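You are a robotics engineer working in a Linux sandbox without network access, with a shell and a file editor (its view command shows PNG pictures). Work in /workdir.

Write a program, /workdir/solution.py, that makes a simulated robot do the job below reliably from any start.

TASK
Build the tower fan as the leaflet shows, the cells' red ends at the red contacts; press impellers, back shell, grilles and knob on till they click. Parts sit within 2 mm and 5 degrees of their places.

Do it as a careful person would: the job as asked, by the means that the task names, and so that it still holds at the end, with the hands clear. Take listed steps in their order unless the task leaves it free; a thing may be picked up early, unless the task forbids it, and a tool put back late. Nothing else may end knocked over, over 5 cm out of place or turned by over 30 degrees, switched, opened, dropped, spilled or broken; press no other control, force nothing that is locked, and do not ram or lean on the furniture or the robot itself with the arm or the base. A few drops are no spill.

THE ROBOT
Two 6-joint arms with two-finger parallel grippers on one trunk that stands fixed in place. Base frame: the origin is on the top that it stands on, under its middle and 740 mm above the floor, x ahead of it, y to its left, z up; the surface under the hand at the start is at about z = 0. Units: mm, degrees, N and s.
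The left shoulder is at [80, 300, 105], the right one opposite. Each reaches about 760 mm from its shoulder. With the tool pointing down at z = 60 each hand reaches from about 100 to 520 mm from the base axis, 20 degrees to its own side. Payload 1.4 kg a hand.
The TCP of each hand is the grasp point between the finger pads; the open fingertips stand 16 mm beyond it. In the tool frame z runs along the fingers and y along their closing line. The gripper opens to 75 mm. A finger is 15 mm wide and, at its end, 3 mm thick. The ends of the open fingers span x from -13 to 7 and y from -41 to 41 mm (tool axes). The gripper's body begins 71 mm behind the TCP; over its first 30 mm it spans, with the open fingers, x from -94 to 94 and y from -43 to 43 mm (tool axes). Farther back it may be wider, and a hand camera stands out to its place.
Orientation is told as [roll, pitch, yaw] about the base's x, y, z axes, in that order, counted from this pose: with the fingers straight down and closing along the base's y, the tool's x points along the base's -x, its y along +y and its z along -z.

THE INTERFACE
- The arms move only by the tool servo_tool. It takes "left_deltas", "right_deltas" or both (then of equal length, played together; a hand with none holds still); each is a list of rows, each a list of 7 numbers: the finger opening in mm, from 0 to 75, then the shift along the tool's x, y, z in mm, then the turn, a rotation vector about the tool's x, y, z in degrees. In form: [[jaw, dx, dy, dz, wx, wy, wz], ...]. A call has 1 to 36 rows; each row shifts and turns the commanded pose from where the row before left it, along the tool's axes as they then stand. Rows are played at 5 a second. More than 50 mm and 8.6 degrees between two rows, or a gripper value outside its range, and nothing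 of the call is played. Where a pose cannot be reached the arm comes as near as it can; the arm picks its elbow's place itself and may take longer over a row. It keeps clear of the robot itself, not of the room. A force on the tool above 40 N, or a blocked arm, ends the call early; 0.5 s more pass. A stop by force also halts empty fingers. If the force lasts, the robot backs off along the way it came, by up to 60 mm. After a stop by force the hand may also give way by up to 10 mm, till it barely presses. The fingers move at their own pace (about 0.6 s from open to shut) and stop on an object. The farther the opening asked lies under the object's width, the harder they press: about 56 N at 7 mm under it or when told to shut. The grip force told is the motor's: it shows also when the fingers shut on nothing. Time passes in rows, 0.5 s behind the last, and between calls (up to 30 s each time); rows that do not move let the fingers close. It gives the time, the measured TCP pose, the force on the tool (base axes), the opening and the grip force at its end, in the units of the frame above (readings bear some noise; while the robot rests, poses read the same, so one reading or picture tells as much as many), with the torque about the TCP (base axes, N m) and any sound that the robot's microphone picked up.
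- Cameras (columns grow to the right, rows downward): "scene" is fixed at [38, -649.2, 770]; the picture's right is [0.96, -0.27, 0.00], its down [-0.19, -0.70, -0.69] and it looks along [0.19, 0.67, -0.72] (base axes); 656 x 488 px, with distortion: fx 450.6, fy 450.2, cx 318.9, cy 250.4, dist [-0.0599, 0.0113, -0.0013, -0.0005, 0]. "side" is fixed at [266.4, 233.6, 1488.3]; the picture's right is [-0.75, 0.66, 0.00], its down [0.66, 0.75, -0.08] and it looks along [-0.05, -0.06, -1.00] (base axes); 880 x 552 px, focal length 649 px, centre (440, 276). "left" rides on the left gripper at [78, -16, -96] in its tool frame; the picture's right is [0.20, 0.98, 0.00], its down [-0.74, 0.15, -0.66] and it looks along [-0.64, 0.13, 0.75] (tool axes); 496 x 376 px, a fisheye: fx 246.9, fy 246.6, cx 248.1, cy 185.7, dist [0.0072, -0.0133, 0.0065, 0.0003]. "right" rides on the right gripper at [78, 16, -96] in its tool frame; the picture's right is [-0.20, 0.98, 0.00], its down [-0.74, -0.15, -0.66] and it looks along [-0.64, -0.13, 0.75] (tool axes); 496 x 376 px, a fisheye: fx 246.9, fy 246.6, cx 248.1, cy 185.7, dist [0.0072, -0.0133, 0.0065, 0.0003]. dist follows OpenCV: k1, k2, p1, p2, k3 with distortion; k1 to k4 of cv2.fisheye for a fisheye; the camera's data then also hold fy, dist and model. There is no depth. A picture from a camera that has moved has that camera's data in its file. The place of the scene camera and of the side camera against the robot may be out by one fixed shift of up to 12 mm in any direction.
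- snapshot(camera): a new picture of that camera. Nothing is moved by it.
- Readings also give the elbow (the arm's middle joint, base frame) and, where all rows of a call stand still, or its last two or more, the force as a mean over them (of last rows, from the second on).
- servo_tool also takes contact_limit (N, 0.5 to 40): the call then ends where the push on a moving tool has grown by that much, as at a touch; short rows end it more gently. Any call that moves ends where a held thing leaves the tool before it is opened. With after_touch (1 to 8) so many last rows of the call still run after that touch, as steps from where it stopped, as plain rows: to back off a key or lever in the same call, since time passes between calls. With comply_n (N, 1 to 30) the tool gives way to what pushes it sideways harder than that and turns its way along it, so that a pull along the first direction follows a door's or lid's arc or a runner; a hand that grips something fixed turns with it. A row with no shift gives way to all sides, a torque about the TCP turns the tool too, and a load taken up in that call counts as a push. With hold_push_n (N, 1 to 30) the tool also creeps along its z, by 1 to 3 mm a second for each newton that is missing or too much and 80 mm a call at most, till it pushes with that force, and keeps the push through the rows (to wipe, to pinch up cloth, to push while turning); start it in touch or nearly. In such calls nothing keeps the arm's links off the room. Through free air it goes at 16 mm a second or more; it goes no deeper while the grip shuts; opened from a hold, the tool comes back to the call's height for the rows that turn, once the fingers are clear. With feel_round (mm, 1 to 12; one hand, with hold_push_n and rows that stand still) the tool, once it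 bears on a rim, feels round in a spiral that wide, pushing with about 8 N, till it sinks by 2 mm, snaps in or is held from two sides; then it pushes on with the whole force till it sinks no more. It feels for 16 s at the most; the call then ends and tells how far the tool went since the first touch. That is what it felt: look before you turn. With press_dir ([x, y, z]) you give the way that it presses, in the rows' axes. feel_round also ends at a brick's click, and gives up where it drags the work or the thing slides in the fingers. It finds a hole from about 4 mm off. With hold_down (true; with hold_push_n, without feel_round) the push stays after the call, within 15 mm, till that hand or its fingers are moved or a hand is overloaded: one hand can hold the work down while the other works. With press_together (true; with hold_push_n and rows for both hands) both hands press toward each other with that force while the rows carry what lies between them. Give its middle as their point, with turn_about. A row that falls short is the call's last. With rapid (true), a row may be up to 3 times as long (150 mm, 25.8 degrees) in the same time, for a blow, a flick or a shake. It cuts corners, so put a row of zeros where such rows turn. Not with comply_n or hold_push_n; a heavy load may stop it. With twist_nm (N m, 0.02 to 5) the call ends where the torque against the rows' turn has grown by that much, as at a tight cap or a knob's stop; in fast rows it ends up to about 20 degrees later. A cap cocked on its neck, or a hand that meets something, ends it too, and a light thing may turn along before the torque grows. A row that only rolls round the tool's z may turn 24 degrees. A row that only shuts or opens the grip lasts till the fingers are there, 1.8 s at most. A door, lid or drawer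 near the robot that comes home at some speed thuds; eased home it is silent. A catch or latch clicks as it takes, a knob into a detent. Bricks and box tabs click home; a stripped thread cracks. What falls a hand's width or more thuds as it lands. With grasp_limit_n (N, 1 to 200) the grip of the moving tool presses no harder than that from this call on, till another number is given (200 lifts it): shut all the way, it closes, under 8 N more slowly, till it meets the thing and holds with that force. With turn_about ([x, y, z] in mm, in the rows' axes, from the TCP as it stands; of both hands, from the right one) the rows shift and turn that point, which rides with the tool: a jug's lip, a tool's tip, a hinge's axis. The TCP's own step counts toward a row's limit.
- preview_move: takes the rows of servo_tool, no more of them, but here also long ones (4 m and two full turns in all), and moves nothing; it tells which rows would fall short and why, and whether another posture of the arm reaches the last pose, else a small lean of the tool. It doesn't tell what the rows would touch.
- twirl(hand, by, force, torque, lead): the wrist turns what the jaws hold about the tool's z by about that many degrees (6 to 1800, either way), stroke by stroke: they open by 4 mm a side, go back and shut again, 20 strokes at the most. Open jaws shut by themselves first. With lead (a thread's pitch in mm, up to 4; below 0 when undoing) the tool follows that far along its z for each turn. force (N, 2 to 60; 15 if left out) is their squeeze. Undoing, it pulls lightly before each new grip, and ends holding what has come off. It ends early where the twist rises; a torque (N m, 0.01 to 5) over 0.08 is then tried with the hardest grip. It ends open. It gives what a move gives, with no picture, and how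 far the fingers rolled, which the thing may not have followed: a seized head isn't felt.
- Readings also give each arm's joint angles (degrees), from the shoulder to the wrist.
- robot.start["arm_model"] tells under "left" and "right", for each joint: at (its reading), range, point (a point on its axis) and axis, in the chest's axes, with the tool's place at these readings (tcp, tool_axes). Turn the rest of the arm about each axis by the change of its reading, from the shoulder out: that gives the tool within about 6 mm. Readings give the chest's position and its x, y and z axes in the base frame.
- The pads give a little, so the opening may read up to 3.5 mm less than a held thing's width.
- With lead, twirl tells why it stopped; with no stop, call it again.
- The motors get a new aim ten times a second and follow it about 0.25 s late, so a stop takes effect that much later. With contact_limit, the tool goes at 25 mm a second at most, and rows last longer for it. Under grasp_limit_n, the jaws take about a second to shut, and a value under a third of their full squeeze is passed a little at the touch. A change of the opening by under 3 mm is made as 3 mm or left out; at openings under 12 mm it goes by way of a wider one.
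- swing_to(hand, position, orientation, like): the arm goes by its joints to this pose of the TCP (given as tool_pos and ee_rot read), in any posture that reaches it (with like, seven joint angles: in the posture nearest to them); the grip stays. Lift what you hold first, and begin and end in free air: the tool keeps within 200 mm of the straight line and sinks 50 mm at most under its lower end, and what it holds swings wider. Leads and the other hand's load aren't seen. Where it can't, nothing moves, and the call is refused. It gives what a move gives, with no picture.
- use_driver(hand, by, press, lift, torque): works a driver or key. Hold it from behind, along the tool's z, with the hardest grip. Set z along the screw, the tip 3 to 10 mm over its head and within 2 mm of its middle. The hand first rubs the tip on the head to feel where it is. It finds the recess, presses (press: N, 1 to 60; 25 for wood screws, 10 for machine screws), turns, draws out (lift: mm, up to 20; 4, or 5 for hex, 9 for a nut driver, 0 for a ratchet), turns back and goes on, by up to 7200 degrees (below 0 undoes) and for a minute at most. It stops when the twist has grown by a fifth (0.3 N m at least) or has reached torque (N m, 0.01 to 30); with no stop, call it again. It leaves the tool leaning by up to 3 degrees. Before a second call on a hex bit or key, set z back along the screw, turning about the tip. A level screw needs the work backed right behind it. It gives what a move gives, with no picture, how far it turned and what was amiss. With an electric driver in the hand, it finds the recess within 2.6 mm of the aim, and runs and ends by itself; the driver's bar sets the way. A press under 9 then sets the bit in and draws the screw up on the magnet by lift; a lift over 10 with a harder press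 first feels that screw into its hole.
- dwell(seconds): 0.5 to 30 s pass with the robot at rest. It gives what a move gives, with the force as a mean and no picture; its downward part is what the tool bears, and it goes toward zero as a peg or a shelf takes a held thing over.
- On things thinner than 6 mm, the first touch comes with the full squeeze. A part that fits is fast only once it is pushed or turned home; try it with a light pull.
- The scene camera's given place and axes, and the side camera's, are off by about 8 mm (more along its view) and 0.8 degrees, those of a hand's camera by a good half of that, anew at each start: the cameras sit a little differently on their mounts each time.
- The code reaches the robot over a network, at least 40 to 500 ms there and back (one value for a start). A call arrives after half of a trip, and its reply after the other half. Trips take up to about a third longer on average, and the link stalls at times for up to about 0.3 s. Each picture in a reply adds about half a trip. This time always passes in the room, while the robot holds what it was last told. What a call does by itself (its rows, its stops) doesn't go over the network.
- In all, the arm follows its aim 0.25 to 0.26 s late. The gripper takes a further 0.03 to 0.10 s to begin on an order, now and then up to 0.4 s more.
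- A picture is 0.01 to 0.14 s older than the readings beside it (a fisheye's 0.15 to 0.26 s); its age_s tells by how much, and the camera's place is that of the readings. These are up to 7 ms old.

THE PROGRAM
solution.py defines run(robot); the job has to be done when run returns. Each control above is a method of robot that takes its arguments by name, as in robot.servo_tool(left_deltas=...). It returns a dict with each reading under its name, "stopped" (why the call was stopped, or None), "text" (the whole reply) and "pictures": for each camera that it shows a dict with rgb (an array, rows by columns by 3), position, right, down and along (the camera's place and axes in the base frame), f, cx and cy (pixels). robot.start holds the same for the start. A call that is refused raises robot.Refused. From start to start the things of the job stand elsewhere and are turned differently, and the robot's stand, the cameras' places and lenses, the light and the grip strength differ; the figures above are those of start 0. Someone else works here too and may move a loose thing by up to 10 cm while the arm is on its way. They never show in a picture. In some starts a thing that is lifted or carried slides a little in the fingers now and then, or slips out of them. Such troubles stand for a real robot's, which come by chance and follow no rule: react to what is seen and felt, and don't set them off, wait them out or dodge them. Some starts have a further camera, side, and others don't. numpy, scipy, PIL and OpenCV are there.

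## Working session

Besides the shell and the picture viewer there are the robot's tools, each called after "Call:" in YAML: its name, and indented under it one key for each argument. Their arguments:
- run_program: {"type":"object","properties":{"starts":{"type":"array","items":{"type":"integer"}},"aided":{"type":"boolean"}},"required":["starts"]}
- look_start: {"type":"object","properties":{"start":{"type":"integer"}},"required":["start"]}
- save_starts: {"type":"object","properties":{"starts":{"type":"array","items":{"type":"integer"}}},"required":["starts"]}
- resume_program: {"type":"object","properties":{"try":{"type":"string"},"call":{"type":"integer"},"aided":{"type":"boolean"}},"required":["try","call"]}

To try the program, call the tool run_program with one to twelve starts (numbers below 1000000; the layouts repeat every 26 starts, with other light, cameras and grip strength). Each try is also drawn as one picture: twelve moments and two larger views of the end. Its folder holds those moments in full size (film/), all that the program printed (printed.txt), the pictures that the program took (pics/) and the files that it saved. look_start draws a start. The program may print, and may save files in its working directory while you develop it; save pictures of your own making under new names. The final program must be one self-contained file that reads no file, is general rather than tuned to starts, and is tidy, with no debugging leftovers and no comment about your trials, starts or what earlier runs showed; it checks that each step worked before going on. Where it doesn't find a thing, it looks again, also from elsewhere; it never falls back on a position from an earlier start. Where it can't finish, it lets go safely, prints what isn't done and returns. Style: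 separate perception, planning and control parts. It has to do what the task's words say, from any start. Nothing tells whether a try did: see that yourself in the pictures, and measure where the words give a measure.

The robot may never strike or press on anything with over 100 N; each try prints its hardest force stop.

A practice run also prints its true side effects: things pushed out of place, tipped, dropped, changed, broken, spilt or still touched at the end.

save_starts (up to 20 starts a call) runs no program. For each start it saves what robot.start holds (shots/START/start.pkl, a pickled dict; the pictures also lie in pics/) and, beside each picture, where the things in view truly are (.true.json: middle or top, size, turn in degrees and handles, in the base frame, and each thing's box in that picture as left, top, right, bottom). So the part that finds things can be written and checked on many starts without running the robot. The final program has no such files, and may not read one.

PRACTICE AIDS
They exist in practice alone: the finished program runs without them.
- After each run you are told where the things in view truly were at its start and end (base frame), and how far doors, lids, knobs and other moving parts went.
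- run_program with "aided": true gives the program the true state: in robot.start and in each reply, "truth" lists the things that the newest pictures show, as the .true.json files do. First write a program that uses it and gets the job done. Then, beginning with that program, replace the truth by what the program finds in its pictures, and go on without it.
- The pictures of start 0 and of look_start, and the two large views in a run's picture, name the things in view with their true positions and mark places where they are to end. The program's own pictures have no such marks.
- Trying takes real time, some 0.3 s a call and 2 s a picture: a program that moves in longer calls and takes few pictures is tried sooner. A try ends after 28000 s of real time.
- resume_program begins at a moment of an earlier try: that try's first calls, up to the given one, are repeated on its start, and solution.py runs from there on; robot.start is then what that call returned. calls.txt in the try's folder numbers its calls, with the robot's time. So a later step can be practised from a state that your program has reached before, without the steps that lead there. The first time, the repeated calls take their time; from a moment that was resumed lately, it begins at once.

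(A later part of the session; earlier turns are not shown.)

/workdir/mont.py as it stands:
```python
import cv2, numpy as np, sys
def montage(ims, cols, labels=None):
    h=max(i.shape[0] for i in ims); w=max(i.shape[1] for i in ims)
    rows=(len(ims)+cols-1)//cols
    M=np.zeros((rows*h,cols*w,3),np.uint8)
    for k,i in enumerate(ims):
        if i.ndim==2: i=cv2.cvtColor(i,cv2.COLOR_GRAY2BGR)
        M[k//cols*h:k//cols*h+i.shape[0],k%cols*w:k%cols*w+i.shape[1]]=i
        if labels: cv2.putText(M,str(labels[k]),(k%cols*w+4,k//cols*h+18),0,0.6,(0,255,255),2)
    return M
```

View /workdir/v/a.png

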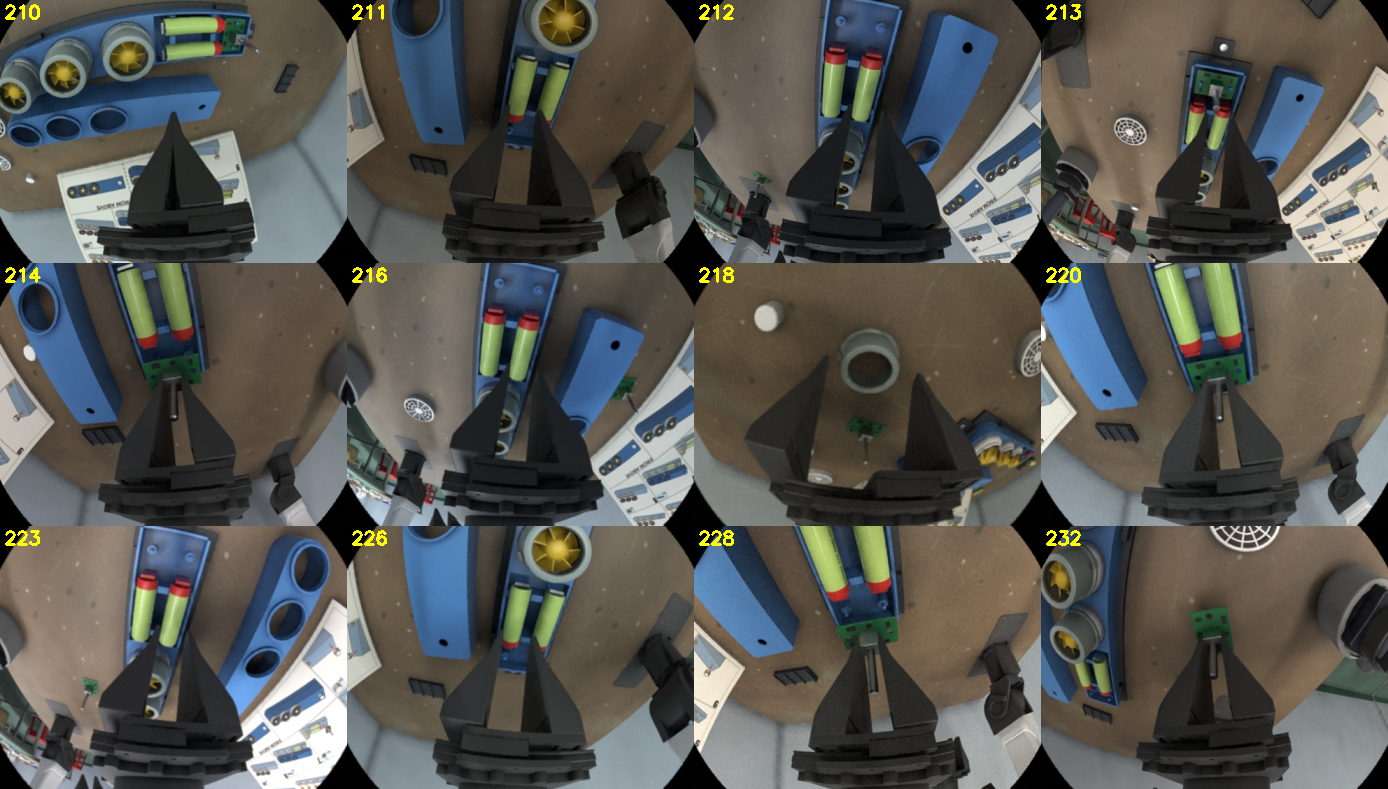

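View /workdir/v/b.png

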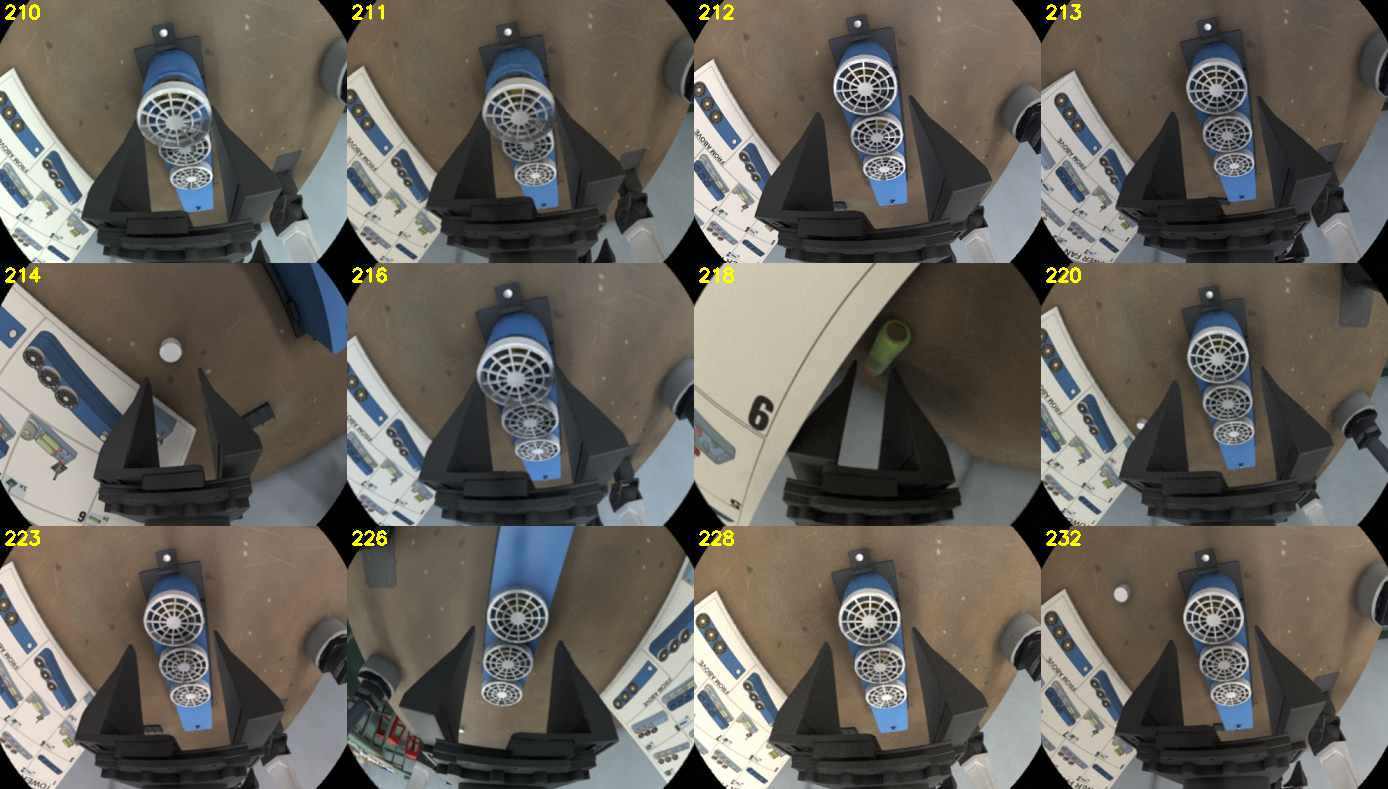

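```bash
cd /workdir && cat endv.py endw.py summ.sh; sed -n 1,140p fan.py
```

```text
import sys,glob,cv2,numpy as np
from mont import montage
run=sys.argv[1]; ds=sorted(glob.glob(f'runs/{run}_start*'),key=lambda d:int(d.split('start')[1]))
A=[];B=[];L=[]
for d in ds:
    f=sorted((f for f in glob.glob(d+'/pics/*.png') if '/000_' not in f),key=lambda f:int(f.split('/')[-1].split('_')[0]))
    A.append(cv2.resize(cv2.imread(f[-1]),None,fx=.7,fy=.7,interpolation=cv2.INTER_AREA))
    im=cv2.imread(sorted(glob.glob(d+'/film/*.png'))[-1]); h,w=im.shape[:2]
    B.append(cv2.resize(im[int(h*.18):int(h*.85),int(w*.25):int(w*.85)],(347,290),interpolation=cv2.INTER_CUBIC)); L.append(d.split('start')[1])
cv2.imwrite('v/a.png',montage(A,4,L)); cv2.imwrite('v/b.png',montage(B,4,L))
import sys,glob,cv2,numpy as np
from mont import montage
run=sys.argv[1]; ds=sorted(glob.glob(f'runs/{run}_start*'),key=lambda d:int(d.split('start')[1]))
A=[];B=[];L=[]
def masks(im):
    h=cv2.cvtColor(im,cv2.COLOR_BGR2HSV).astype(int); H,S,V=h.transpose(2,0,1)
    return (H>28)&(H<55)&(S>70)&(V>110), (H>98)&(H<120)&(S>110)&(V>60), (S<35)&(V>175)
for d in ds:
    f=sorted((f for f in glob.glob(d+'/pics/*.png') if '/000_' not in f),key=lambda f:int(f.split('/')[-1].split('_')[0]))
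    ims=[cv2.imread(x) for x in f]; M=[masks(i) for i in ims]
    near=lambda m,k: cv2.dilate(m.astype(np.uint8),np.ones((k,k),np.uint8))>0
    sc=[]
    for (lime,blue,white) in M:
        n,lab,st,_=cv2.connectedComponentsWithStats((lime&near(blue,31)).astype(np.uint8)); a=sorted(st[1:,4])[::-1]+[0,0]
        sc.append(min(a[1],1500)*(a[1]>.5*a[0]))
    i=int(np.argmax(sc)); A.append(cv2.resize(ims[i],None,fx=.7,fy=.7,interpolation=cv2.INTER_AREA))
    def rings(m):
        w=cv2.morphologyEx(m[2].astype(np.uint8),cv2.MORPH_CLOSE,np.ones((9,9),np.uint8))>0
        return (w&near(m[1],41))[:, 90:400].sum()
    j=max(range(len(f)-22,len(f)-6),key=lambda j:rings(M[j])*(1+.04*(j-len(f)+22))); B.append(cv2.resize(ims[j],None,fx=.7,fy=.7,interpolation=cv2.INTER_AREA)); L.append(d.split('start')[1])
cv2.imwrite('v/a.png',montage(A,4,L)); cv2.imwrite('v/b.png',montage(B,4,L))
#!/bin/bash
for d in $(ls -d runs/$1_start* | sort -t t -k3 -n); do echo "== ${d#*start}"; grep -v "STOP [0-9]* swing_to" $d/notes.txt | grep -E "^(SURVEY|PRINT|SEARCH|END|Trace|  STOP|  PREVIEW|  REFUSED|[A-Za-z]*Error)" | sed 's/PRINT Trying again://; s/^SURVEY [0-9.]* \[.*\]/SURVEY/' | cut -c1-${2:-170} | uniq -c | sed 's/^ *1 //; s/^ *//' ; done
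"""Builds the tower fan with two arms, by sight from the hand cameras.

Units are mm, degrees and N. Poses are 4x4 matrices. A small change of pose is a
"twist": a shift followed by a rotation vector.
"""
import contextlib
import functools
import itertools
import math
from dataclasses import dataclass, replace
from typing import Callable

import cv2
import numpy as np

RAD = math.pi / 180
SIDES = {'left': 1, 'right': -1}


class Impasse(Exception):
    """The job can't go on."""


class Trouble(Impasse):
    """A step that did not work."""


class Displaced(Trouble):
    """A thing is not where it was."""


# ======================================================================= geometry

def rot(vector):
    return cv2.Rodrigues(np.array(vector, float) * RAD)[0]


def rotvec(matrix):
    sine = np.array([matrix[2, 1] - matrix[1, 2], matrix[0, 2] - matrix[2, 0], matrix[1, 0] - matrix[0, 1]]) / 2
    if matrix[0, 0] + matrix[1, 1] + matrix[2, 2] < 2.99:
        return cv2.Rodrigues(np.ascontiguousarray(matrix[:3, :3]))[0].ravel() / RAD
    return sine / np.sinc(math.asin(norm(sine)) / math.pi) / RAD


def pose(shift=(0, 0, 0), turn=(0, 0, 0)):
    out = np.eye(4)
    out[:3, :3] = rot(turn)
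    out[:3, 3] = shift
    return out


def moved(frame, twist):
    return frame @ pose(twist[:3], twist[3:])


def twist_of(frame):
    return np.concatenate([frame[:3, 3], rotvec(frame)])


def inv(frame):
    out = np.eye(4)
    out[:3, :3] = frame[:3, :3].T
    out[:3, 3] = -frame[:3, 3] @ frame[:3, :3]
    return out


def apply(frame, points):
    return np.asarray(points, float) @ frame[:3, :3].T + frame[:3, 3]


def adjoint(frame):
    """Turns a twist given in the frame into one given in its parent."""
    x, y, z = frame[:3, 3] * RAD
    out = np.zeros((6, 6))
    out[:3, :3] = out[3:, 3:] = frame[:3, :3]
    out[:3, 3:] = np.array([[0, -z, y], [z, 0, -x], [-y, x, 0]]) @ frame[:3, :3]
    return out


def norm(vectors):
    return np.sqrt((np.asarray(vectors) ** 2).sum(-1))


def yaw_of(frame):
    return math.atan2(frame[1, 0], frame[0, 0]) / RAD


def tilt_of(frame):
    return math.acos(min(1.0, max(-1.0, frame[2, 2]))) / RAD


def flat(x, y, z=0.0, yaw=0.0):
    return pose((x, y, z), (0, 0, yaw))


def unturned(frame):
    """The frame with its place and its tilt, but with no turn about its z."""
    hinge = np.cross((0, 0, 1), frame[:3, 2])
    return pose(frame[:3, 3], hinge / (norm(hinge) + 1e-9) * tilt_of(frame))


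def wrap(angle, period=360.0):
    return (angle + period / 2) % period - period / 2


# ===================================================================== kinematics

DOWN = np.diag([-1.0, 1.0, -1.0, 1.0])                  # the tool with its fingers straight down
ARM_BASE = np.array([60.0, 300.0, 105.0])               # of the left arm; the right one is its mirror image
SHOULDER, UPPER_ARM, FOREARM, FOREARM_BEND, WRIST = 20.0, 264.0, 252.24, 103.76, 74.0
TCP_FROM_WRIST = np.array([44.0, 0.0, 166.3])
JOINT_LOW = np.array([-148.0, -88, 36, -88, 2, -118])   # the elbow is kept from stretching out
JOINT_HIGH = np.array([173.0, 118, 175, 88, 178, 118])


def chain(side, q):
    """A point on each joint's axis, the axes, and the tool's pose."""
    swing = rot((0, 0, -side * q[0]))
    ahead, across, up = swing.T
    lean, rise = q[1] * RAD, (FOREARM_BEND - q[1] - q[2]) * RAD
    base = ARM_BASE * (1, side, 1)
    shoulder = base + SHOULDER * ahead
    elbow = shoulder + UPPER_ARM * (math.sin(lean) * ahead + math.cos(lean) * up)
    knuckle = elbow + FOREARM * (math.cos(rise) * ahead + math.sin(rise) * up)
    pitched = swing @ rot((0, q[1] + q[2] + q[3] - 180, 0))
    wrist = knuckle - WRIST * pitched[:, 2]
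    tool = np.eye(4)
    tool[:3, :3] = pitched @ rot((side * (q[4] - 90), 0, 0)) @ rot((0, 0, side * q[5])) @ DOWN[:3, :3]
    tool[:3, 3] = wrist + tool[:3, :3] @ TCP_FROM_WRIST
    points = np.array([base, shoulder, elbow, knuckle, wrist, wrist])
    axes = np.array([-side * up, across, across, across, side * pitched[:, 0], -side * tool[:3, 2]])
    return points, axes, tool


def forward(side, q):
    return chain(side, q)[2]


def jacobian(side, q, at):
    """Shift of the point `at` and turn of the tool, in base axes, for a degree of each joint."""
```

```bash
cd /workdir && sed -n 140,700p fan.py
```

```text
    """Shift of the point `at` and turn of the tool, in base axes, for a degree of each joint."""
    points, axes, _ = chain(side, q)
    return np.vstack([np.cross(axes, at - points).T * RAD, axes.T])


def inverse(side, tool):
    """The joint angles for a pose of the tool, or None beyond the arm's length."""
    wrist = tool[:3, 3] - tool[:3, :3] @ TCP_FROM_WRIST - ARM_BASE * (1, side, 1)
    heading = math.atan2(wrist[1], wrist[0]) / RAD
    m = rot((0, 0, -heading)) @ tool[:3, :3] @ DOWN[:3, :3]
    pitch, roll, spin = math.atan2(m[0, 2], m[2, 2]), -math.asin(m[1, 2]), math.atan2(m[1, 0], m[1, 1])
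    out = math.hypot(wrist[0], wrist[1]) - SHOULDER + WRIST * math.sin(pitch)
    up = wrist[2] + WRIST * math.cos(pitch)
    span = math.hypot(out, up)
    if not 30 < span < UPPER_ARM + FOREARM - 6:
        return None
    lean = math.atan2(out, up) - math.acos((UPPER_ARM ** 2 + span ** 2 - FOREARM ** 2) / (2 * UPPER_ARM * span))
    rise = math.atan2(up - UPPER_ARM * math.cos(lean), out - UPPER_ARM * math.sin(lean))
    return np.array([-side * heading, lean / RAD, FOREARM_BEND - (lean + rise) / RAD,
                     180 - FOREARM_BEND + (pitch + rise) / RAD, 90 + side * roll / RAD, side * spin / RAD])


def joint_margin(q):
    return -99.0 if q is None else min((q - JOINT_LOW).min(), (JOINT_HIGH - q).min())


def read_tool(reply, hand):
    roll, pitch, yaw = reply[hand + '_ee_rot']
    return flat(*reply[hand + '_tool_pos'], yaw) @ pose(turn=(0, pitch, 0)) @ pose(turn=(roll, 0, 0)) @ DOWN


def read_joints(reply, hand):
    """The joint readings, made finer by the reading of the tool's pose."""
    q = np.delete(np.array(reply[hand + '_joint angles'], float), 2)
    told, model = read_tool(reply, hand), forward(SIDES[hand], q)
    weight = np.repeat([10.0, 25.0], 3)
    miss = np.concatenate([told[:3, 3] - model[:3, 3], rotvec(told @ inv(model))]) * weight
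    slope = jacobian(SIDES[hand], q, model[:3, 3]) * weight[:, None]
    return q + np.linalg.solve(slope.T @ slope + np.eye(6) * 800, slope.T @ miss)


# ================================================== perception: pictures and edges

class Picture:
    """One picture of a hand's fisheye camera, with the readings that belong to it."""

    def __init__(self, data, jaw):
        self.rgb = cv2.GaussianBlur(data['rgb'].astype(np.float32), (0, 0), 0.6)
        self.focal = np.array([data['f'], data.get('fy', data['f'])])
        self.centre = np.array([data['cx'], data['cy']])
        self.bend = np.array([*data['dist'][::-1], 1.0])
        self.size = np.array(self.rgb.shape[1::-1])
        self.jaw = jaw
        self.hidden = np.ones(self.rgb.shape[:2], np.uint8)
        cv2.circle(self.hidden, tuple(self.centre.astype(int)), int(1.08 * self.focal[0]), 0, -1)
        self.hidden[:3] = self.hidden[-3:] = self.hidden[:, :3] = self.hidden[:, -3:] = 1

    def project(self, points):
        """Pixels of points that are given in the camera's frame."""
        off = np.hypot(points[..., 0], points[..., 1]) + 1e-9
        angle = np.arctan2(off, points[..., 2])
        scale = angle * np.polyval(self.bend, np.minimum(angle, 1.3) ** 2) / off
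        return points[..., :2] * scale[..., None] * self.focal + self.centre

    def rays(self, pixels):
        plane = (np.asarray(pixels, float) - self.centre) / self.focal
        angle = off = norm(plane) + 1e-9
        for _ in range(3):
            angle = off / np.polyval(self.bend, angle ** 2)
        return np.concatenate([plane * (np.sin(angle) / off)[..., None], np.cos(angle)[..., None]], -1)

    def lookup(self, image, pixels):
        at = np.clip(np.rint(pixels), 0, self.size - 1).astype(int)
        return image[at[..., 1], at[..., 0]]

    def sample(self, pixels):
        return cv2.remap(self.rgb, pixels.astype(np.float32), None, cv2.INTER_LINEAR, borderMode=cv2.BORDER_REPLICATE)

    def cover(self, mask, points, margin):
        """Marks in the mask the hull of points that are given in the camera's frame."""
        hull = cv2.convexHull(np.rint(self.project(points)).astype(np.int32))
        cv2.fillConvexPoly(mask, hull, 1)
        if margin:
            cv2.polylines(mask, [hull], True, 1, 2 * margin)

    def find_edges(self, pixels, normals, tint, reach):
        """How far along each normal the nearest good edge lies, and its strength.

        The tint of an edge is the way that the colour changes along its normal; zeros stand for any change.
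        """
        steps = np.arange(-reach - 1, reach + 1.1, 0.5)
        line = pixels[:, None] + steps[:, None] * normals[:, None]
        aside = normals[:, None, ::-1] * (1, -1)
        profile = (self.sample(line - aside) + self.sample(line) + self.sample(line + aside)) / 3
        change = profile[:, 2:] - profile[:, :-2]
        slope = np.where(tint.any(1)[:, None], (change * tint[:, None]).sum(2), norm(change) / math.sqrt(3))
        before, middle, after = slope[:, :-2], slope[:, 1:-1], slope[:, 2:]
        steps = steps[2:-2]
        merit = np.where((middle >= before) & (middle > after), middle * np.exp(-0.5 * (steps / reach) ** 2), 0)
        pick = np.arange(len(pixels)), merit.argmax(1)
        before, middle, after = before[pick], middle[pick], after[pick]
        offset = steps[pick[1]] + 0.25 * (before - after) / np.minimum(before - 2 * middle + after, -1e-6)
        found = merit[pick] > 0
        return np.where(found, offset, 0), np.where(found, middle, 0)


# An outline is an array with a row for each point of a thing's edges: the point, the edge's direction, and its
# tint, which is how the colour on the edge's left differs from that on its right.
ANY, RED, BLUE = (0, 0, 0), (1, 0, 0), (0, 0, 1)


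def edge_rows(points, directions, tint):
    return np.hstack([points, np.broadcast_to(directions, points.shape), np.broadcast_to(tint, points.shape)])


def polyline(corners, spacing, tint):
    rows = []
    for start, end in itertools.pairwise(np.array(corners, float)):
        length = norm(end - start)
        count = max(1, round(length / spacing))
        rows.append(edge_rows(start + np.outer((np.arange(count) + 0.5) / count, end - start),
                              (end - start) / length, tint))
    return np.vstack(rows)


def arc(centre, radius, spacing, tint, start=0.0, end=360.0):
    """A level arc; seen from above, its inside is on the left when the angle grows."""
    count = max(1, round(abs(end - start) * RAD * radius / spacing))
    angle = (start + (end - start) * (np.arange(count) + 0.5) / count) * RAD
    x, y, z = np.cos(angle), np.sin(angle), np.zeros(count)
    return edge_rows(centre + radius * np.stack([x, y, z], 1), np.sign(end - start) * np.stack([-y, x, z], 1), tint)


def match_outline(picture, outline, seen_at, reach, hidden):
    """Matches an outline, whose pose in the camera's frame is seen_at, with the picture's edges.

    Gives for each point in view: how far off its edge lies, the edge's strength, and how the point moves
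    across the edge with a twist of the thing.
    """
    points = apply(seen_at, outline[:, :3])
    pixels = picture.project(points)
    shown = picture.lookup(hidden, pixels) == 0
    outline, points, pixels = outline[shown], points[shown], pixels[shown]
    if not len(outline):
        return np.zeros(0), np.zeros(0), np.zeros((0, 6))
    drift = (picture.project(points[:, None] + 0.01 * seen_at[:3, :3].T) - pixels[:, None]) / 0.01
    along = (outline[:, 3:6, None] * drift).sum(1)
    normals = along[:, ::-1] * (1, -1) / (norm(along)[:, None] + 1e-9)
    offset, strength = picture.find_edges(pixels, normals, outline[:, 6:], reach)
    slope = (drift * normals[:, None]).sum(2)
    return offset, strength, np.hstack([slope, np.cross(outline[:, :3], slope) * RAD])


def edge_weights(offset, strength, reach):
    """Weak and far edges count little."""
    spread = max(0.45, reach / 3.5)
    return np.clip(strength / 6 - 0.3, 0, 1) / (spread ** 2 + offset ** 2) * (abs(offset) < 4 * spread)


# ================================================== perception: shapes of the parts
#
# A part's frame lies in the middle of its underside, with z up. The front shell's lies in its top face, with x
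# toward the round end. Each outline function takes the camera's place in that frame and a spacing of the points.
# A tube (inner radius, outer radius, low, high) is an upright solid that may hide edges.

SHELL_TOP = 25.0                                        # height of the front shell's top face above the table
SHELL_END, SHELL_HALF, SHELL_WALL = 153.55, 30.15, 2.75
WELLS, WELL_RADIUS, BAY_END = (-0.5, 61.5, 123.5), 25.55, -31.0
BOARD_X = -131.5
COLLAR_FOOT, BACK_TOP, COLLAR_TOP = 33.0, 37.4, 42.2
CELL_RADIUS = 9.0
YELLOW, LIME, LEAF, NAVY = (0.5, 0.5, -1), (0, 1, -0.4), (-1, 1, 0), (-0.7, 0, 0.7)
PALE, MINT, CRIMSON = (0, 0.3, 0.7), (-0.4, 0.7, 0.5), (0.7, -0.7, 0)

MOTOR_TUBES = [(19.2, 25.1, 0, 27.5), (19.2, 21.3, 27.5, 31.6), (-1, 12, 0, 24)]
COLLAR_TUBES = [(23.1, 26.5, BACK_TOP, COLLAR_TOP)]
BOARD_TUBES = [(-1, 9, 1, 14), (-1, 4.5, 14, 51)]


def ring(radius, z, spacing, tint, x=0.0, y=0.0):
    """A level circle, with the tint inside it or, for a radius below 0, outside."""
    return arc((x, y, z), abs(radius), spacing, tint, 0, math.copysign(360, radius))


def bearing(point):
    return math.atan2(point[1], point[0]) / RAD


def flanks(eye, radius, low, high, spacing, tint, foot=True):
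    """The two sides of an upright cylinder, and the near part of its foot."""
    away = math.hypot(eye[0], eye[1])
    if away < radius * 1.15:
        return np.zeros((0, 9))
    heading, half = bearing(eye), math.acos(radius / away) / RAD
    first, last = (radius * rot((0, 0, heading + turn))[:2, 0] for turn in (-half, half))
    rows = [polyline([(*first, high), (*first, low)], spacing * 1.5, tint),
            polyline([(*last, low), (*last, high)], spacing * 1.5, tint)]
    if foot:
        rows.append(arc((0, 0, low), radius, spacing, tint, heading - half, heading + half))
    return np.vstack(rows)


def placed(frame, outline):
    return np.hstack([apply(frame, outline[:, :3]), outline[:, 3:6] @ frame[:3, :3].T, outline[:, 6:]])


def in_sight(outline, eye, tubes, frame=np.eye(4)):
    """The outline without the points that tubes, which stand in the frame, hide from the eye."""
    points = apply(inv(frame), outline[:, :3])
    ray = apply(inv(frame), eye) - points
    nearest = -(points[:, :2] * ray[:, :2]).sum(1) / ((ray[:, :2] ** 2).sum(1) + 1e-9)
    hidden = np.zeros(len(points), bool)
    for inner, outer, low, high in tubes:
        first, last = np.sort(np.clip((np.array([[low], [high]]) - points[:, 2]) / (ray[:, 2] + 1e-9), 0, 1), 0)
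        *ends, least = (norm(points[:, :2] + part[:, None] * ray[:, :2])
                        for part in (first, last, np.clip(nearest, first, last)))
        hidden |= (last > first + 1e-3) & (least < outer - 0.4) & (np.maximum(*ends) > inner + 0.4)
    return outline[~hidden]


def silhouette(eye, patches, spacing, tint):
    """The outer edge, as the eye sees it, of a small body that is made of flat patches."""
    ahead = patches.mean((0, 1)) - eye
    scale, right = 5 * norm(ahead), np.cross(ahead, (0.01, 0, 1))
    axes = np.array([right, np.cross(ahead, right), ahead])
    axes /= norm(axes)[:, None]
    seen = (patches - eye) @ axes.T
    depth = np.zeros((260, 260), np.float32)
    for corners, far in zip(np.rint((seen[..., :2] / seen[..., 2:] * scale + 130) * 16), seen[..., 2].mean(1)):
        cv2.fillConvexPoly(depth, corners.astype(np.int32), float(far), shift=4)
    edge = max(cv2.findContours((depth > 0).astype(np.uint8), cv2.RETR_EXTERNAL, cv2.CHAIN_APPROX_NONE)[0], key=len)
    edge, before, after = (np.roll(edge[:, 0], shift, 0)[::max(1, round(3 * spacing))] for shift in (0, 4, -4))
    smooth = ((before - edge) * (after - edge)).sum(1) < -0.8 * norm(before - edge) * norm(after - edge)
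    points = np.hstack([(edge - 130) / scale, np.ones((len(edge), 1))]) * depth[edge[:, 1], edge[:, 0], None]
    along = (after - before) / (norm(after - before)[:, None] + 1e-9)
    return edge_rows(points @ axes + eye, along @ axes[:2], tint)[smooth]


def shell_rim(z, spacing, tint):
    end, half = -SHELL_END, SHELL_HALF
    return np.vstack([polyline([(WELLS[2], half, z), (end + 3, half, z)], spacing, tint),
                      polyline([(end, half - 3, z), (end, 3 - half, z)], spacing, tint),
                      polyline([(end + 3, -half, z), (WELLS[2], -half, z)], spacing, tint),
                      arc((WELLS[2], 0, z), half, spacing, tint, -90, 90)])


def front_outline(eye, spacing, wells=WELLS):
    end, half = SHELL_WALL - SHELL_END, SHELL_HALF - SHELL_WALL
    bay = polyline([(BAY_END, -half, 0), (end, -half, 0), (end, half, 0), (BAY_END, half, 0), (BAY_END, -half, 0)],
                   spacing * 1.5, BLUE)
    rings = [ring(-WELL_RADIUS, 0, spacing, BLUE, x) for x in wells]
    return np.vstack([shell_rim(0, spacing * 1.5, BLUE), bay] + rings)


def back_outline(eye, spacing, collars=WELLS):
    foot = shell_rim(0, spacing * 1.5, NAVY)
    facing = ((eye - foot[:, :3]) * foot[:, [4, 3, 5]] * (1, -1, 0)).sum(1) > 0.1 * norm(eye - foot[:, :3])
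    outline = np.vstack([shell_rim(BACK_TOP, spacing * 1.5, BLUE), foot[facing],
                         ring(-4.8, BACK_TOP, spacing / 2, BLUE, BOARD_X)]
                        + [ring(-23.1, COLLAR_TOP, spacing, BLUE, x) for x in collars])
    for x in WELLS:
        outline = in_sight(outline, eye, COLLAR_TUBES, flat(x, 0))
    return outline


def motor_outline(eye, spacing):
    shoulder = [arc((0, 0, 27.5), 25.1, spacing, PALE, bearing(eye) + turn, bearing(eye) + turn + 65)
                for turn in (75, -140)]
    outline = np.vstack([ring(-19.2, 31.6, spacing, PALE), flanks(eye, 25.1, 0, 27.5, spacing, PALE)] + shoulder)
    return in_sight(outline, eye, MOTOR_TUBES)


def duct_outline(eye, spacing):
    skirt = arc((0, 0, 2.95), 25.9, spacing * 1.5, MINT, bearing(eye) - 90, bearing(eye) + 90)
    return np.vstack([ring(-16.87, 25.2, spacing, MINT), ring(22.26, 25.2, spacing, MINT), skirt])


def grille_outline(eye, spacing):
    return np.vstack([ring(29.23, 11.2, spacing, PALE), ring(-26.2, 11.2, spacing * 1.5, PALE),
                      flanks(eye, 29.23, 0, 11.2, spacing * 1.5, PALE)])


def knob_outline(eye, spacing):
    return np.vstack([ring(11.07, 13.75, spacing / 1.5, PALE), flanks(eye, 11.07, 0, 13.75, spacing / 1.5, PALE)])


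def impeller_patches():
    """A conical hub with a dome, and seven helical blades."""
    def surface(radius, angle, z):
        grid = np.stack(np.broadcast_arrays(radius * np.cos(angle * RAD), radius * np.sin(angle * RAD), z), -1)
        return np.stack([grid[:-1, :-1], grid[:-1, 1:], grid[1:, 1:], grid[1:, :-1]], 2).reshape(-1, 4, 3)

    hub = np.array([[14.45, 0], [8.7, 11.35], [7.5, 13.05], [4.35, 14.3], [0, 14.75]])
    rise = np.linspace(0, 1, 4)
    radius = 7.7 + np.array([[0], [0.5], [1]]) * (11.1 - 2.35 * rise)
    blades = [surface(radius, 360 / 7 * blade + 54.5 * (rise - 0.5) + face / radius / RAD, 12.9 * rise - 0.4)
              for blade in range(7) for face in (-0.83, 0.83)]
    return np.vstack([surface(hub[:, :1], np.arange(0, 361, 22.5), hub[:, 1:])] + blades)


IMPELLER_PATCHES = impeller_patches()


def impeller_outline(eye, spacing):
    return silhouette(eye, IMPELLER_PATCHES, spacing, YELLOW)


CELL_AXIS = pose((0, 0, CELL_RADIUS), (0, -90, 0))      # its z points to the red end, which lies toward -x


def cell_outline(eye, spacing):
    eye = apply(inv(CELL_AXIS), eye)

    def hoop(z, far_side, way, tint):
        middle = bearing(eye) + 180 * far_side
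        return arc((0, 0, z), CELL_RADIUS, spacing / 1.5, tint, middle - 65 * way, middle + 65 * way)

    ends = [hoop(z, eye[2] / z > 1, 1 if eye[2] > z else -1, tint) for z, tint in ((-32.1, LIME), (32.0, CRIMSON))]
    return placed(CELL_AXIS, np.vstack([flanks(eye, CELL_RADIUS, -30.5, 23.3, spacing, LIME, False),
                                        hoop(24.6, False, 1, CRIMSON)] + ends))


def board_outline(eye, spacing):
    edge = polyline([(-15, -23, 0.9), (15, -23, 0.9), (15, 23, 0.9), (-15, 23, 0.9), (-15, -23, 0.9)], spacing, LEAF)
    holes = [ring(-2.3, 0.9, spacing / 1.5, LEAF, 0, y) for y in (-17, 17)]
    return in_sight(np.vstack([edge] + holes), eye, BOARD_TUBES)


@dataclass(frozen=True, eq=False)
class Kind:
    name: str
    outline: Callable
    colour: str
    period: float                                       # a turn by this angle leaves it the same; 0 if it is round
    bodies: list                                        # upright cylinders (x, y, radius, height) that fill it


def in_line(half_length, radius, height):
    return [(x, 0, radius, height) for x in np.linspace(radius - half_length, half_length - radius, 9)]


MOTOR = Kind('motor', motor_outline, 'pale', 0, [(0, 0, 25, 31.6)])
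IMPELLER = Kind('impeller', impeller_outline, 'yellow', 360 / 7, [(0, 0, 18.7, 14.7)])
DUCT = Kind('duct', duct_outline, 'pale', 0, [(0, 0, 26, 3), (0, 0, 23.5, 25.5)])
CELL = Kind('cell', cell_outline, 'lime', 360, in_line(32.5, CELL_RADIUS, 18))
BOARD = Kind('board', board_outline, 'leaf', 180, [(0, -10, 17, 3), (0, 10, 17, 3), (0, 0, 8, 14), (0, 0, 3.5, 51)])
BACK = Kind('back shell', back_outline, 'blue', 360, in_line(SHELL_END + 3, 31.5, COLLAR_TOP))
GRILLE = Kind('grille', grille_outline, 'pale', 0, [(0, 0, 29.3, 11.8)])
KNOB = Kind('knob', knob_outline, 'pale', 0, [(0, 0, 11.2, 15)])
KIT = {MOTOR: 3, IMPELLER: 3, DUCT: 3, CELL: 2, BOARD: 1, BACK: 1, GRILLE: 3, KNOB: 1}


# ============================================================ perception: fitting

class Fit:
    """A thing's pose in the camera's frame, and how well the picture bears it out."""

    def __init__(self, seen_at, information, matched, shown, total):
        self.seen_at, self.information, self.matched = seen_at, information, matched
        self.support = matched / max(shown, 1)
        self.shown = shown / max(total, 1)


def outline_for(outline_of, seen_at, coarseness=1.0):
    eye = inv(seen_at)[:3, 3]
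    return outline_of(eye, coarseness * max(1.0, norm(eye) / 120))


def fit_outline(picture, outline_of, expected, spread, reaches, hidden=None, start=None, coarseness=1.0):
    """Fits a thing that is expected at a pose in the camera's frame, give or take a twist of the size spread.

    Blur moves all edges a little toward their darker sides; that shift is fitted along with the pose.
    """
    hidden = picture.hidden if hidden is None else hidden
    seen_at = expected if start is None else start
    prior = np.diag(1 / np.square([*spread, 0.15]))
    for count, reach in enumerate(reaches):
        if count % 3 == 0:
            outline = outline_for(outline_of, seen_at, coarseness)
        offset, strength, slope = match_outline(picture, outline, seen_at, reach, hidden)
        slope = np.hstack([slope, np.ones((len(slope), 1))])
        pull, step = prior @ np.append(twist_of(inv(seen_at) @ expected), 0), np.zeros(7)
        for _ in range(2):
            weight = 0.25 * edge_weights(offset - slope @ step, strength, reach)
            information = slope.T @ (slope * weight[:, None])
            step = np.linalg.solve(information + prior, slope.T @ (weight * offset) + pull)
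        seen_at = moved(seen_at, step[:6])
    matched = np.sum((abs(offset - slope @ step) < 0.85) & (strength > 2.5))
    shared = information[6, :6]
    information = information[:6, :6] - np.outer(shared, shared) / (information[6, 6] + prior[6, 6])
    return Fit(seen_at, information, matched, len(offset), len(outline))


def closing_in(reach):
    """Search widths in pixels, from reach down to the finest."""
    return [max(2, round(reach * 0.72 ** step)) for step in range(3 + round(math.log(reach / 2) / 0.33))]


def seek(picture, outline_of, seen_at, reach, hidden):
    """Shifts a pose across the view, by up to reach pixels, till its outline lies on edges. Gives a score, too."""
    outline = placed(seen_at, outline_for(outline_of, seen_at, 2.0))
    pixels = picture.project(outline[:, :3])
    along = picture.project(outline[:, :3] + 0.01 * outline[:, 3:6]) - pixels
    across = 2 * along[:, ::-1] * (1, -1) / (norm(along)[:, None] + 1e-9)
    steps = 2.0 * np.arange(-math.ceil(reach / 2), math.ceil(reach / 2) + 1)
    shifts = np.stack(np.meshgrid(steps, steps), -1).reshape(-1, 1, 2)
    change = (picture.sample(pixels + shifts + across) - picture.sample(pixels + shifts - across)) * outline[:, 6:]
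    scores = (np.clip(change.sum(2) / 20, -0.5, 1) * (picture.lookup(hidden, pixels + shifts) == 0)).mean(1)
    middle = outline[:, :3].mean(0)
    there = picture.rays(picture.project(middle) + shifts[scores.argmax(), 0]) * norm(middle)
    return scores.max(), pose(there - middle) @ seen_at


# A finger's corners, with y counted outward from its pad: the tip, then up its outer edge, and up its back edge.
FINGER_FRONT = np.array([[4.8, 0, 16.2], [6.4, 1.8, 13.6], [7.0, 6.4, -13.5], [7.4, 23.2, -54.6], [4.5, 23.4, -61.8]])
FINGER_BACK = np.array([[-56.0, 1.7, -43.4], [-8.2, -0.4, 14.1], [4.8, 0, 16.2]])


def finger(corners, jaw, side):
    return (corners + (0, jaw / 2, 0)) * (1, side, 1)


def finger_outline(jaw):
    edges = [FINGER_FRONT, FINGER_BACK] if jaw > 60 else [FINGER_FRONT]
    return np.vstack([polyline(finger(corners, jaw, side), 2, np.multiply(RED, side))
                      for side in (-1, 1) for corners in edges])


def hide_hand(picture, mount):
    """Marks what the hand itself covers in the picture."""
    tool = inv(mount)
    for side in (-1, 1):
        tip = np.vstack([FINGER_FRONT[:3], FINGER_BACK[1:], (-31, 0, -16)])
        root = np.vstack([FINGER_FRONT[2:], (-31, 0, -16), (-80, 0, -68), (-60, 20, -68), (8, 23, -68), (8, 0, -68)])
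        for corners in (tip, root):
            picture.cover(picture.hidden, apply(tool, finger(corners, picture.jaw, side)), 2)
    plate = [(x, y, z) for x, z in ((7, -69), (7, -95), (-40, -69)) for y in np.linspace(-52, 52, 5)]
    picture.cover(picture.hidden, apply(tool, plate), 3)


def fit_mount(pictures, nominal):
    """Where the camera sits on the tool, from the fingers' outlines. Gives the pose and its information matrix."""
    prior = np.diag(1 / np.square([4, 4, 7, 0.5, 0.5, 0.5]))
    best = (-1, nominal, prior)
    for depth in (0, -8, 8):
        mount = moved(nominal, (0, 0, depth, 0, 0, 0))
        for reach in [20] + closing_in(20):
            information, pull, matched = prior.copy(), prior @ twist_of(inv(mount) @ nominal), 0
            for picture in pictures:
                offset, strength, slope = match_outline(picture, finger_outline(picture.jaw), inv(mount), reach,
                                                        picture.hidden)
                weight = edge_weights(offset, strength, reach) * 0.1 / len(pictures)
                slope = -slope @ adjoint(mount)
                information += slope.T @ (slope * weight[:, None])
                pull += slope.T @ (weight * offset)
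                matched += np.sum((abs(offset) < 0.7) & (strength > 2.5))
            mount = moved(mount, np.linalg.solve(information, pull))
        best = max(best, (matched, mount, information), key=lambda found: found[0])
    return best[1:]


# ======================================================= perception: self-calibration

class Rig:
    """Turns an arm's readings into true poses of its tool and camera.

    Its unknowns are, six each: the joints' offsets, their play, and small errors in the poses of the arm's base,
    of the fingers on the wrist, and of the camera on the tool.
    """
    EXPECTED = np.array([0, 0.7, 0, 0, 0, 0] + [0.15, 0.05, 0.02, 0.06, 0.12, 0.09] + [0, 0, -2, 0, -0.9, 0]
                        + [1, 0.4, -2.9, 0, 0, 0] + [0] * 6)
    SPREAD = np.array([1, 1, 1, 3, 3, 3] + [0.03] * 6 + [15, 15, 6, 0.3, 0.3, 0.2]
                      + [1, 1, 1.5, 0.3, 0.3, 0.1] + [4] * 6)

    def __init__(self, side, home):
        """The readings of the TCP's place are nearly true at the joint angles home."""
        self.side = side
        self.values = self.EXPECTED.copy()
        self.seen_mount = flat(78, -16 * side, -96, 90 - 11.6 * side) @ pose(turn=(-41, 0, 0))
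        self.adjust(0)
        at_home = adjoint(inv(forward(side, home)))[:3] @ self.camera_slope(home, np.zeros(6))
        at_home[:, 24:] = 0
        self.prior = np.diag(1 / self.SPREAD ** 2) + at_home.T @ at_home / 1.5 ** 2

    def learn_mount(self, pictures):
        self.seen_mount, self.prior[24:, 24:] = fit_mount(pictures, self.seen_mount)
        self.adjust(0)

    def adjust(self, change):
        self.values = self.values + change
        self.offset, self.play = self.values[:6], self.values[6:12]
        foot = pose(ARM_BASE * (1, self.side, 1))
        self.base = moved(foot, self.values[12:18]) @ inv(foot)
        self.fingers = moved(np.eye(4), self.values[18:24])
        self.mount = moved(self.seen_mount, self.values[24:])

    def angles(self, q, way):
        """The links' angles, for readings q and the way (-1 to 1) that each joint last turned."""
        return q + self.offset - self.play * way

    def tool(self, angles):
        return self.base @ forward(self.side, angles) @ self.fingers

    def solve(self, tool):
        return inverse(self.side, inv(self.base) @ tool @ inv(self.fingers))

    def camera(self, q, way):
        return self.tool(self.angles(q, way)) @ self.mount

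    def camera_slope(self, q, way):
        """The camera's twist, in the base frame, for a unit of each unknown."""
        angles = self.angles(q, way)
        joints, tool = jacobian(self.side, angles, np.zeros(3)), self.tool(angles)
        return np.hstack([joints, -joints * way, adjoint(pose(ARM_BASE * (1, self.side, 1))), adjoint(tool),
                          adjoint(tool @ self.mount)])


def calibrate(rigs, places, sightings, rounds):
    """Adjusts the rigs, and the level poses of the things in places, to the sightings (view, thing, fit)."""
    size = len(Rig.SPREAD)
    first = {rig: size * n for n, rig in enumerate(rigs)}
    first.update({thing: size * len(rigs) + 3 * n for n, thing in enumerate(places)})
    total = size * len(rigs) + 3 * len(places)
    floor = np.diag(np.square([0.25] * 3 + [0.12] * 3))
    for count in range(rounds):
        information, pull = np.eye(total) * 1e-3, np.zeros(total)
        for rig in rigs:
            own = slice(first[rig], first[rig] + size)
            information[own, own] = rig.prior
            pull[own] = rig.prior @ (Rig.EXPECTED - rig.values)
        slopes = {view: (view.camera, view.rig.camera_slope(view.q, view.way)) for view in {s[0] for s in sightings}}
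        for view, thing, fit in sightings:
            camera, slope = slopes[view]
            seen = camera @ fit.seen_at
            miss = twist_of(inv(seen) @ places[thing])
            slope = np.hstack([adjoint(inv(seen)) @ slope, -np.eye(6)[:, [0, 1, 5]]])
            weight = np.linalg.solve(np.eye(6) + fit.information @ floor, fit.information)
            weight /= 1 + miss @ weight @ miss / (12 * 8.0 ** max(0, rounds - count - 2))
            own = np.r_[first[view.rig]:first[view.rig] + size, first[thing]:first[thing] + 3]
            information[np.ix_(own, own)] += slope.T @ weight @ slope
            pull[own] += slope.T @ weight @ miss
        change = np.linalg.solve(information, pull)
        for rig in rigs:
            rig.adjust(change[first[rig]:first[rig] + size])
        for thing in places:
            x, y, yaw = change[first[thing]:first[thing] + 3]
            places[thing] = places[thing] @ flat(x, y, 0, yaw)


class View:
    """A picture, with the readings of the arm that took it."""

    def __init__(self, picture, rig, q, way):
        self.picture, self.rig, self.q, self.way = picture, rig, q, way

    @property
    def camera(self):
        return self.rig.camera(self.q, self.way)


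# ===================================================== perception: finding the parts
```

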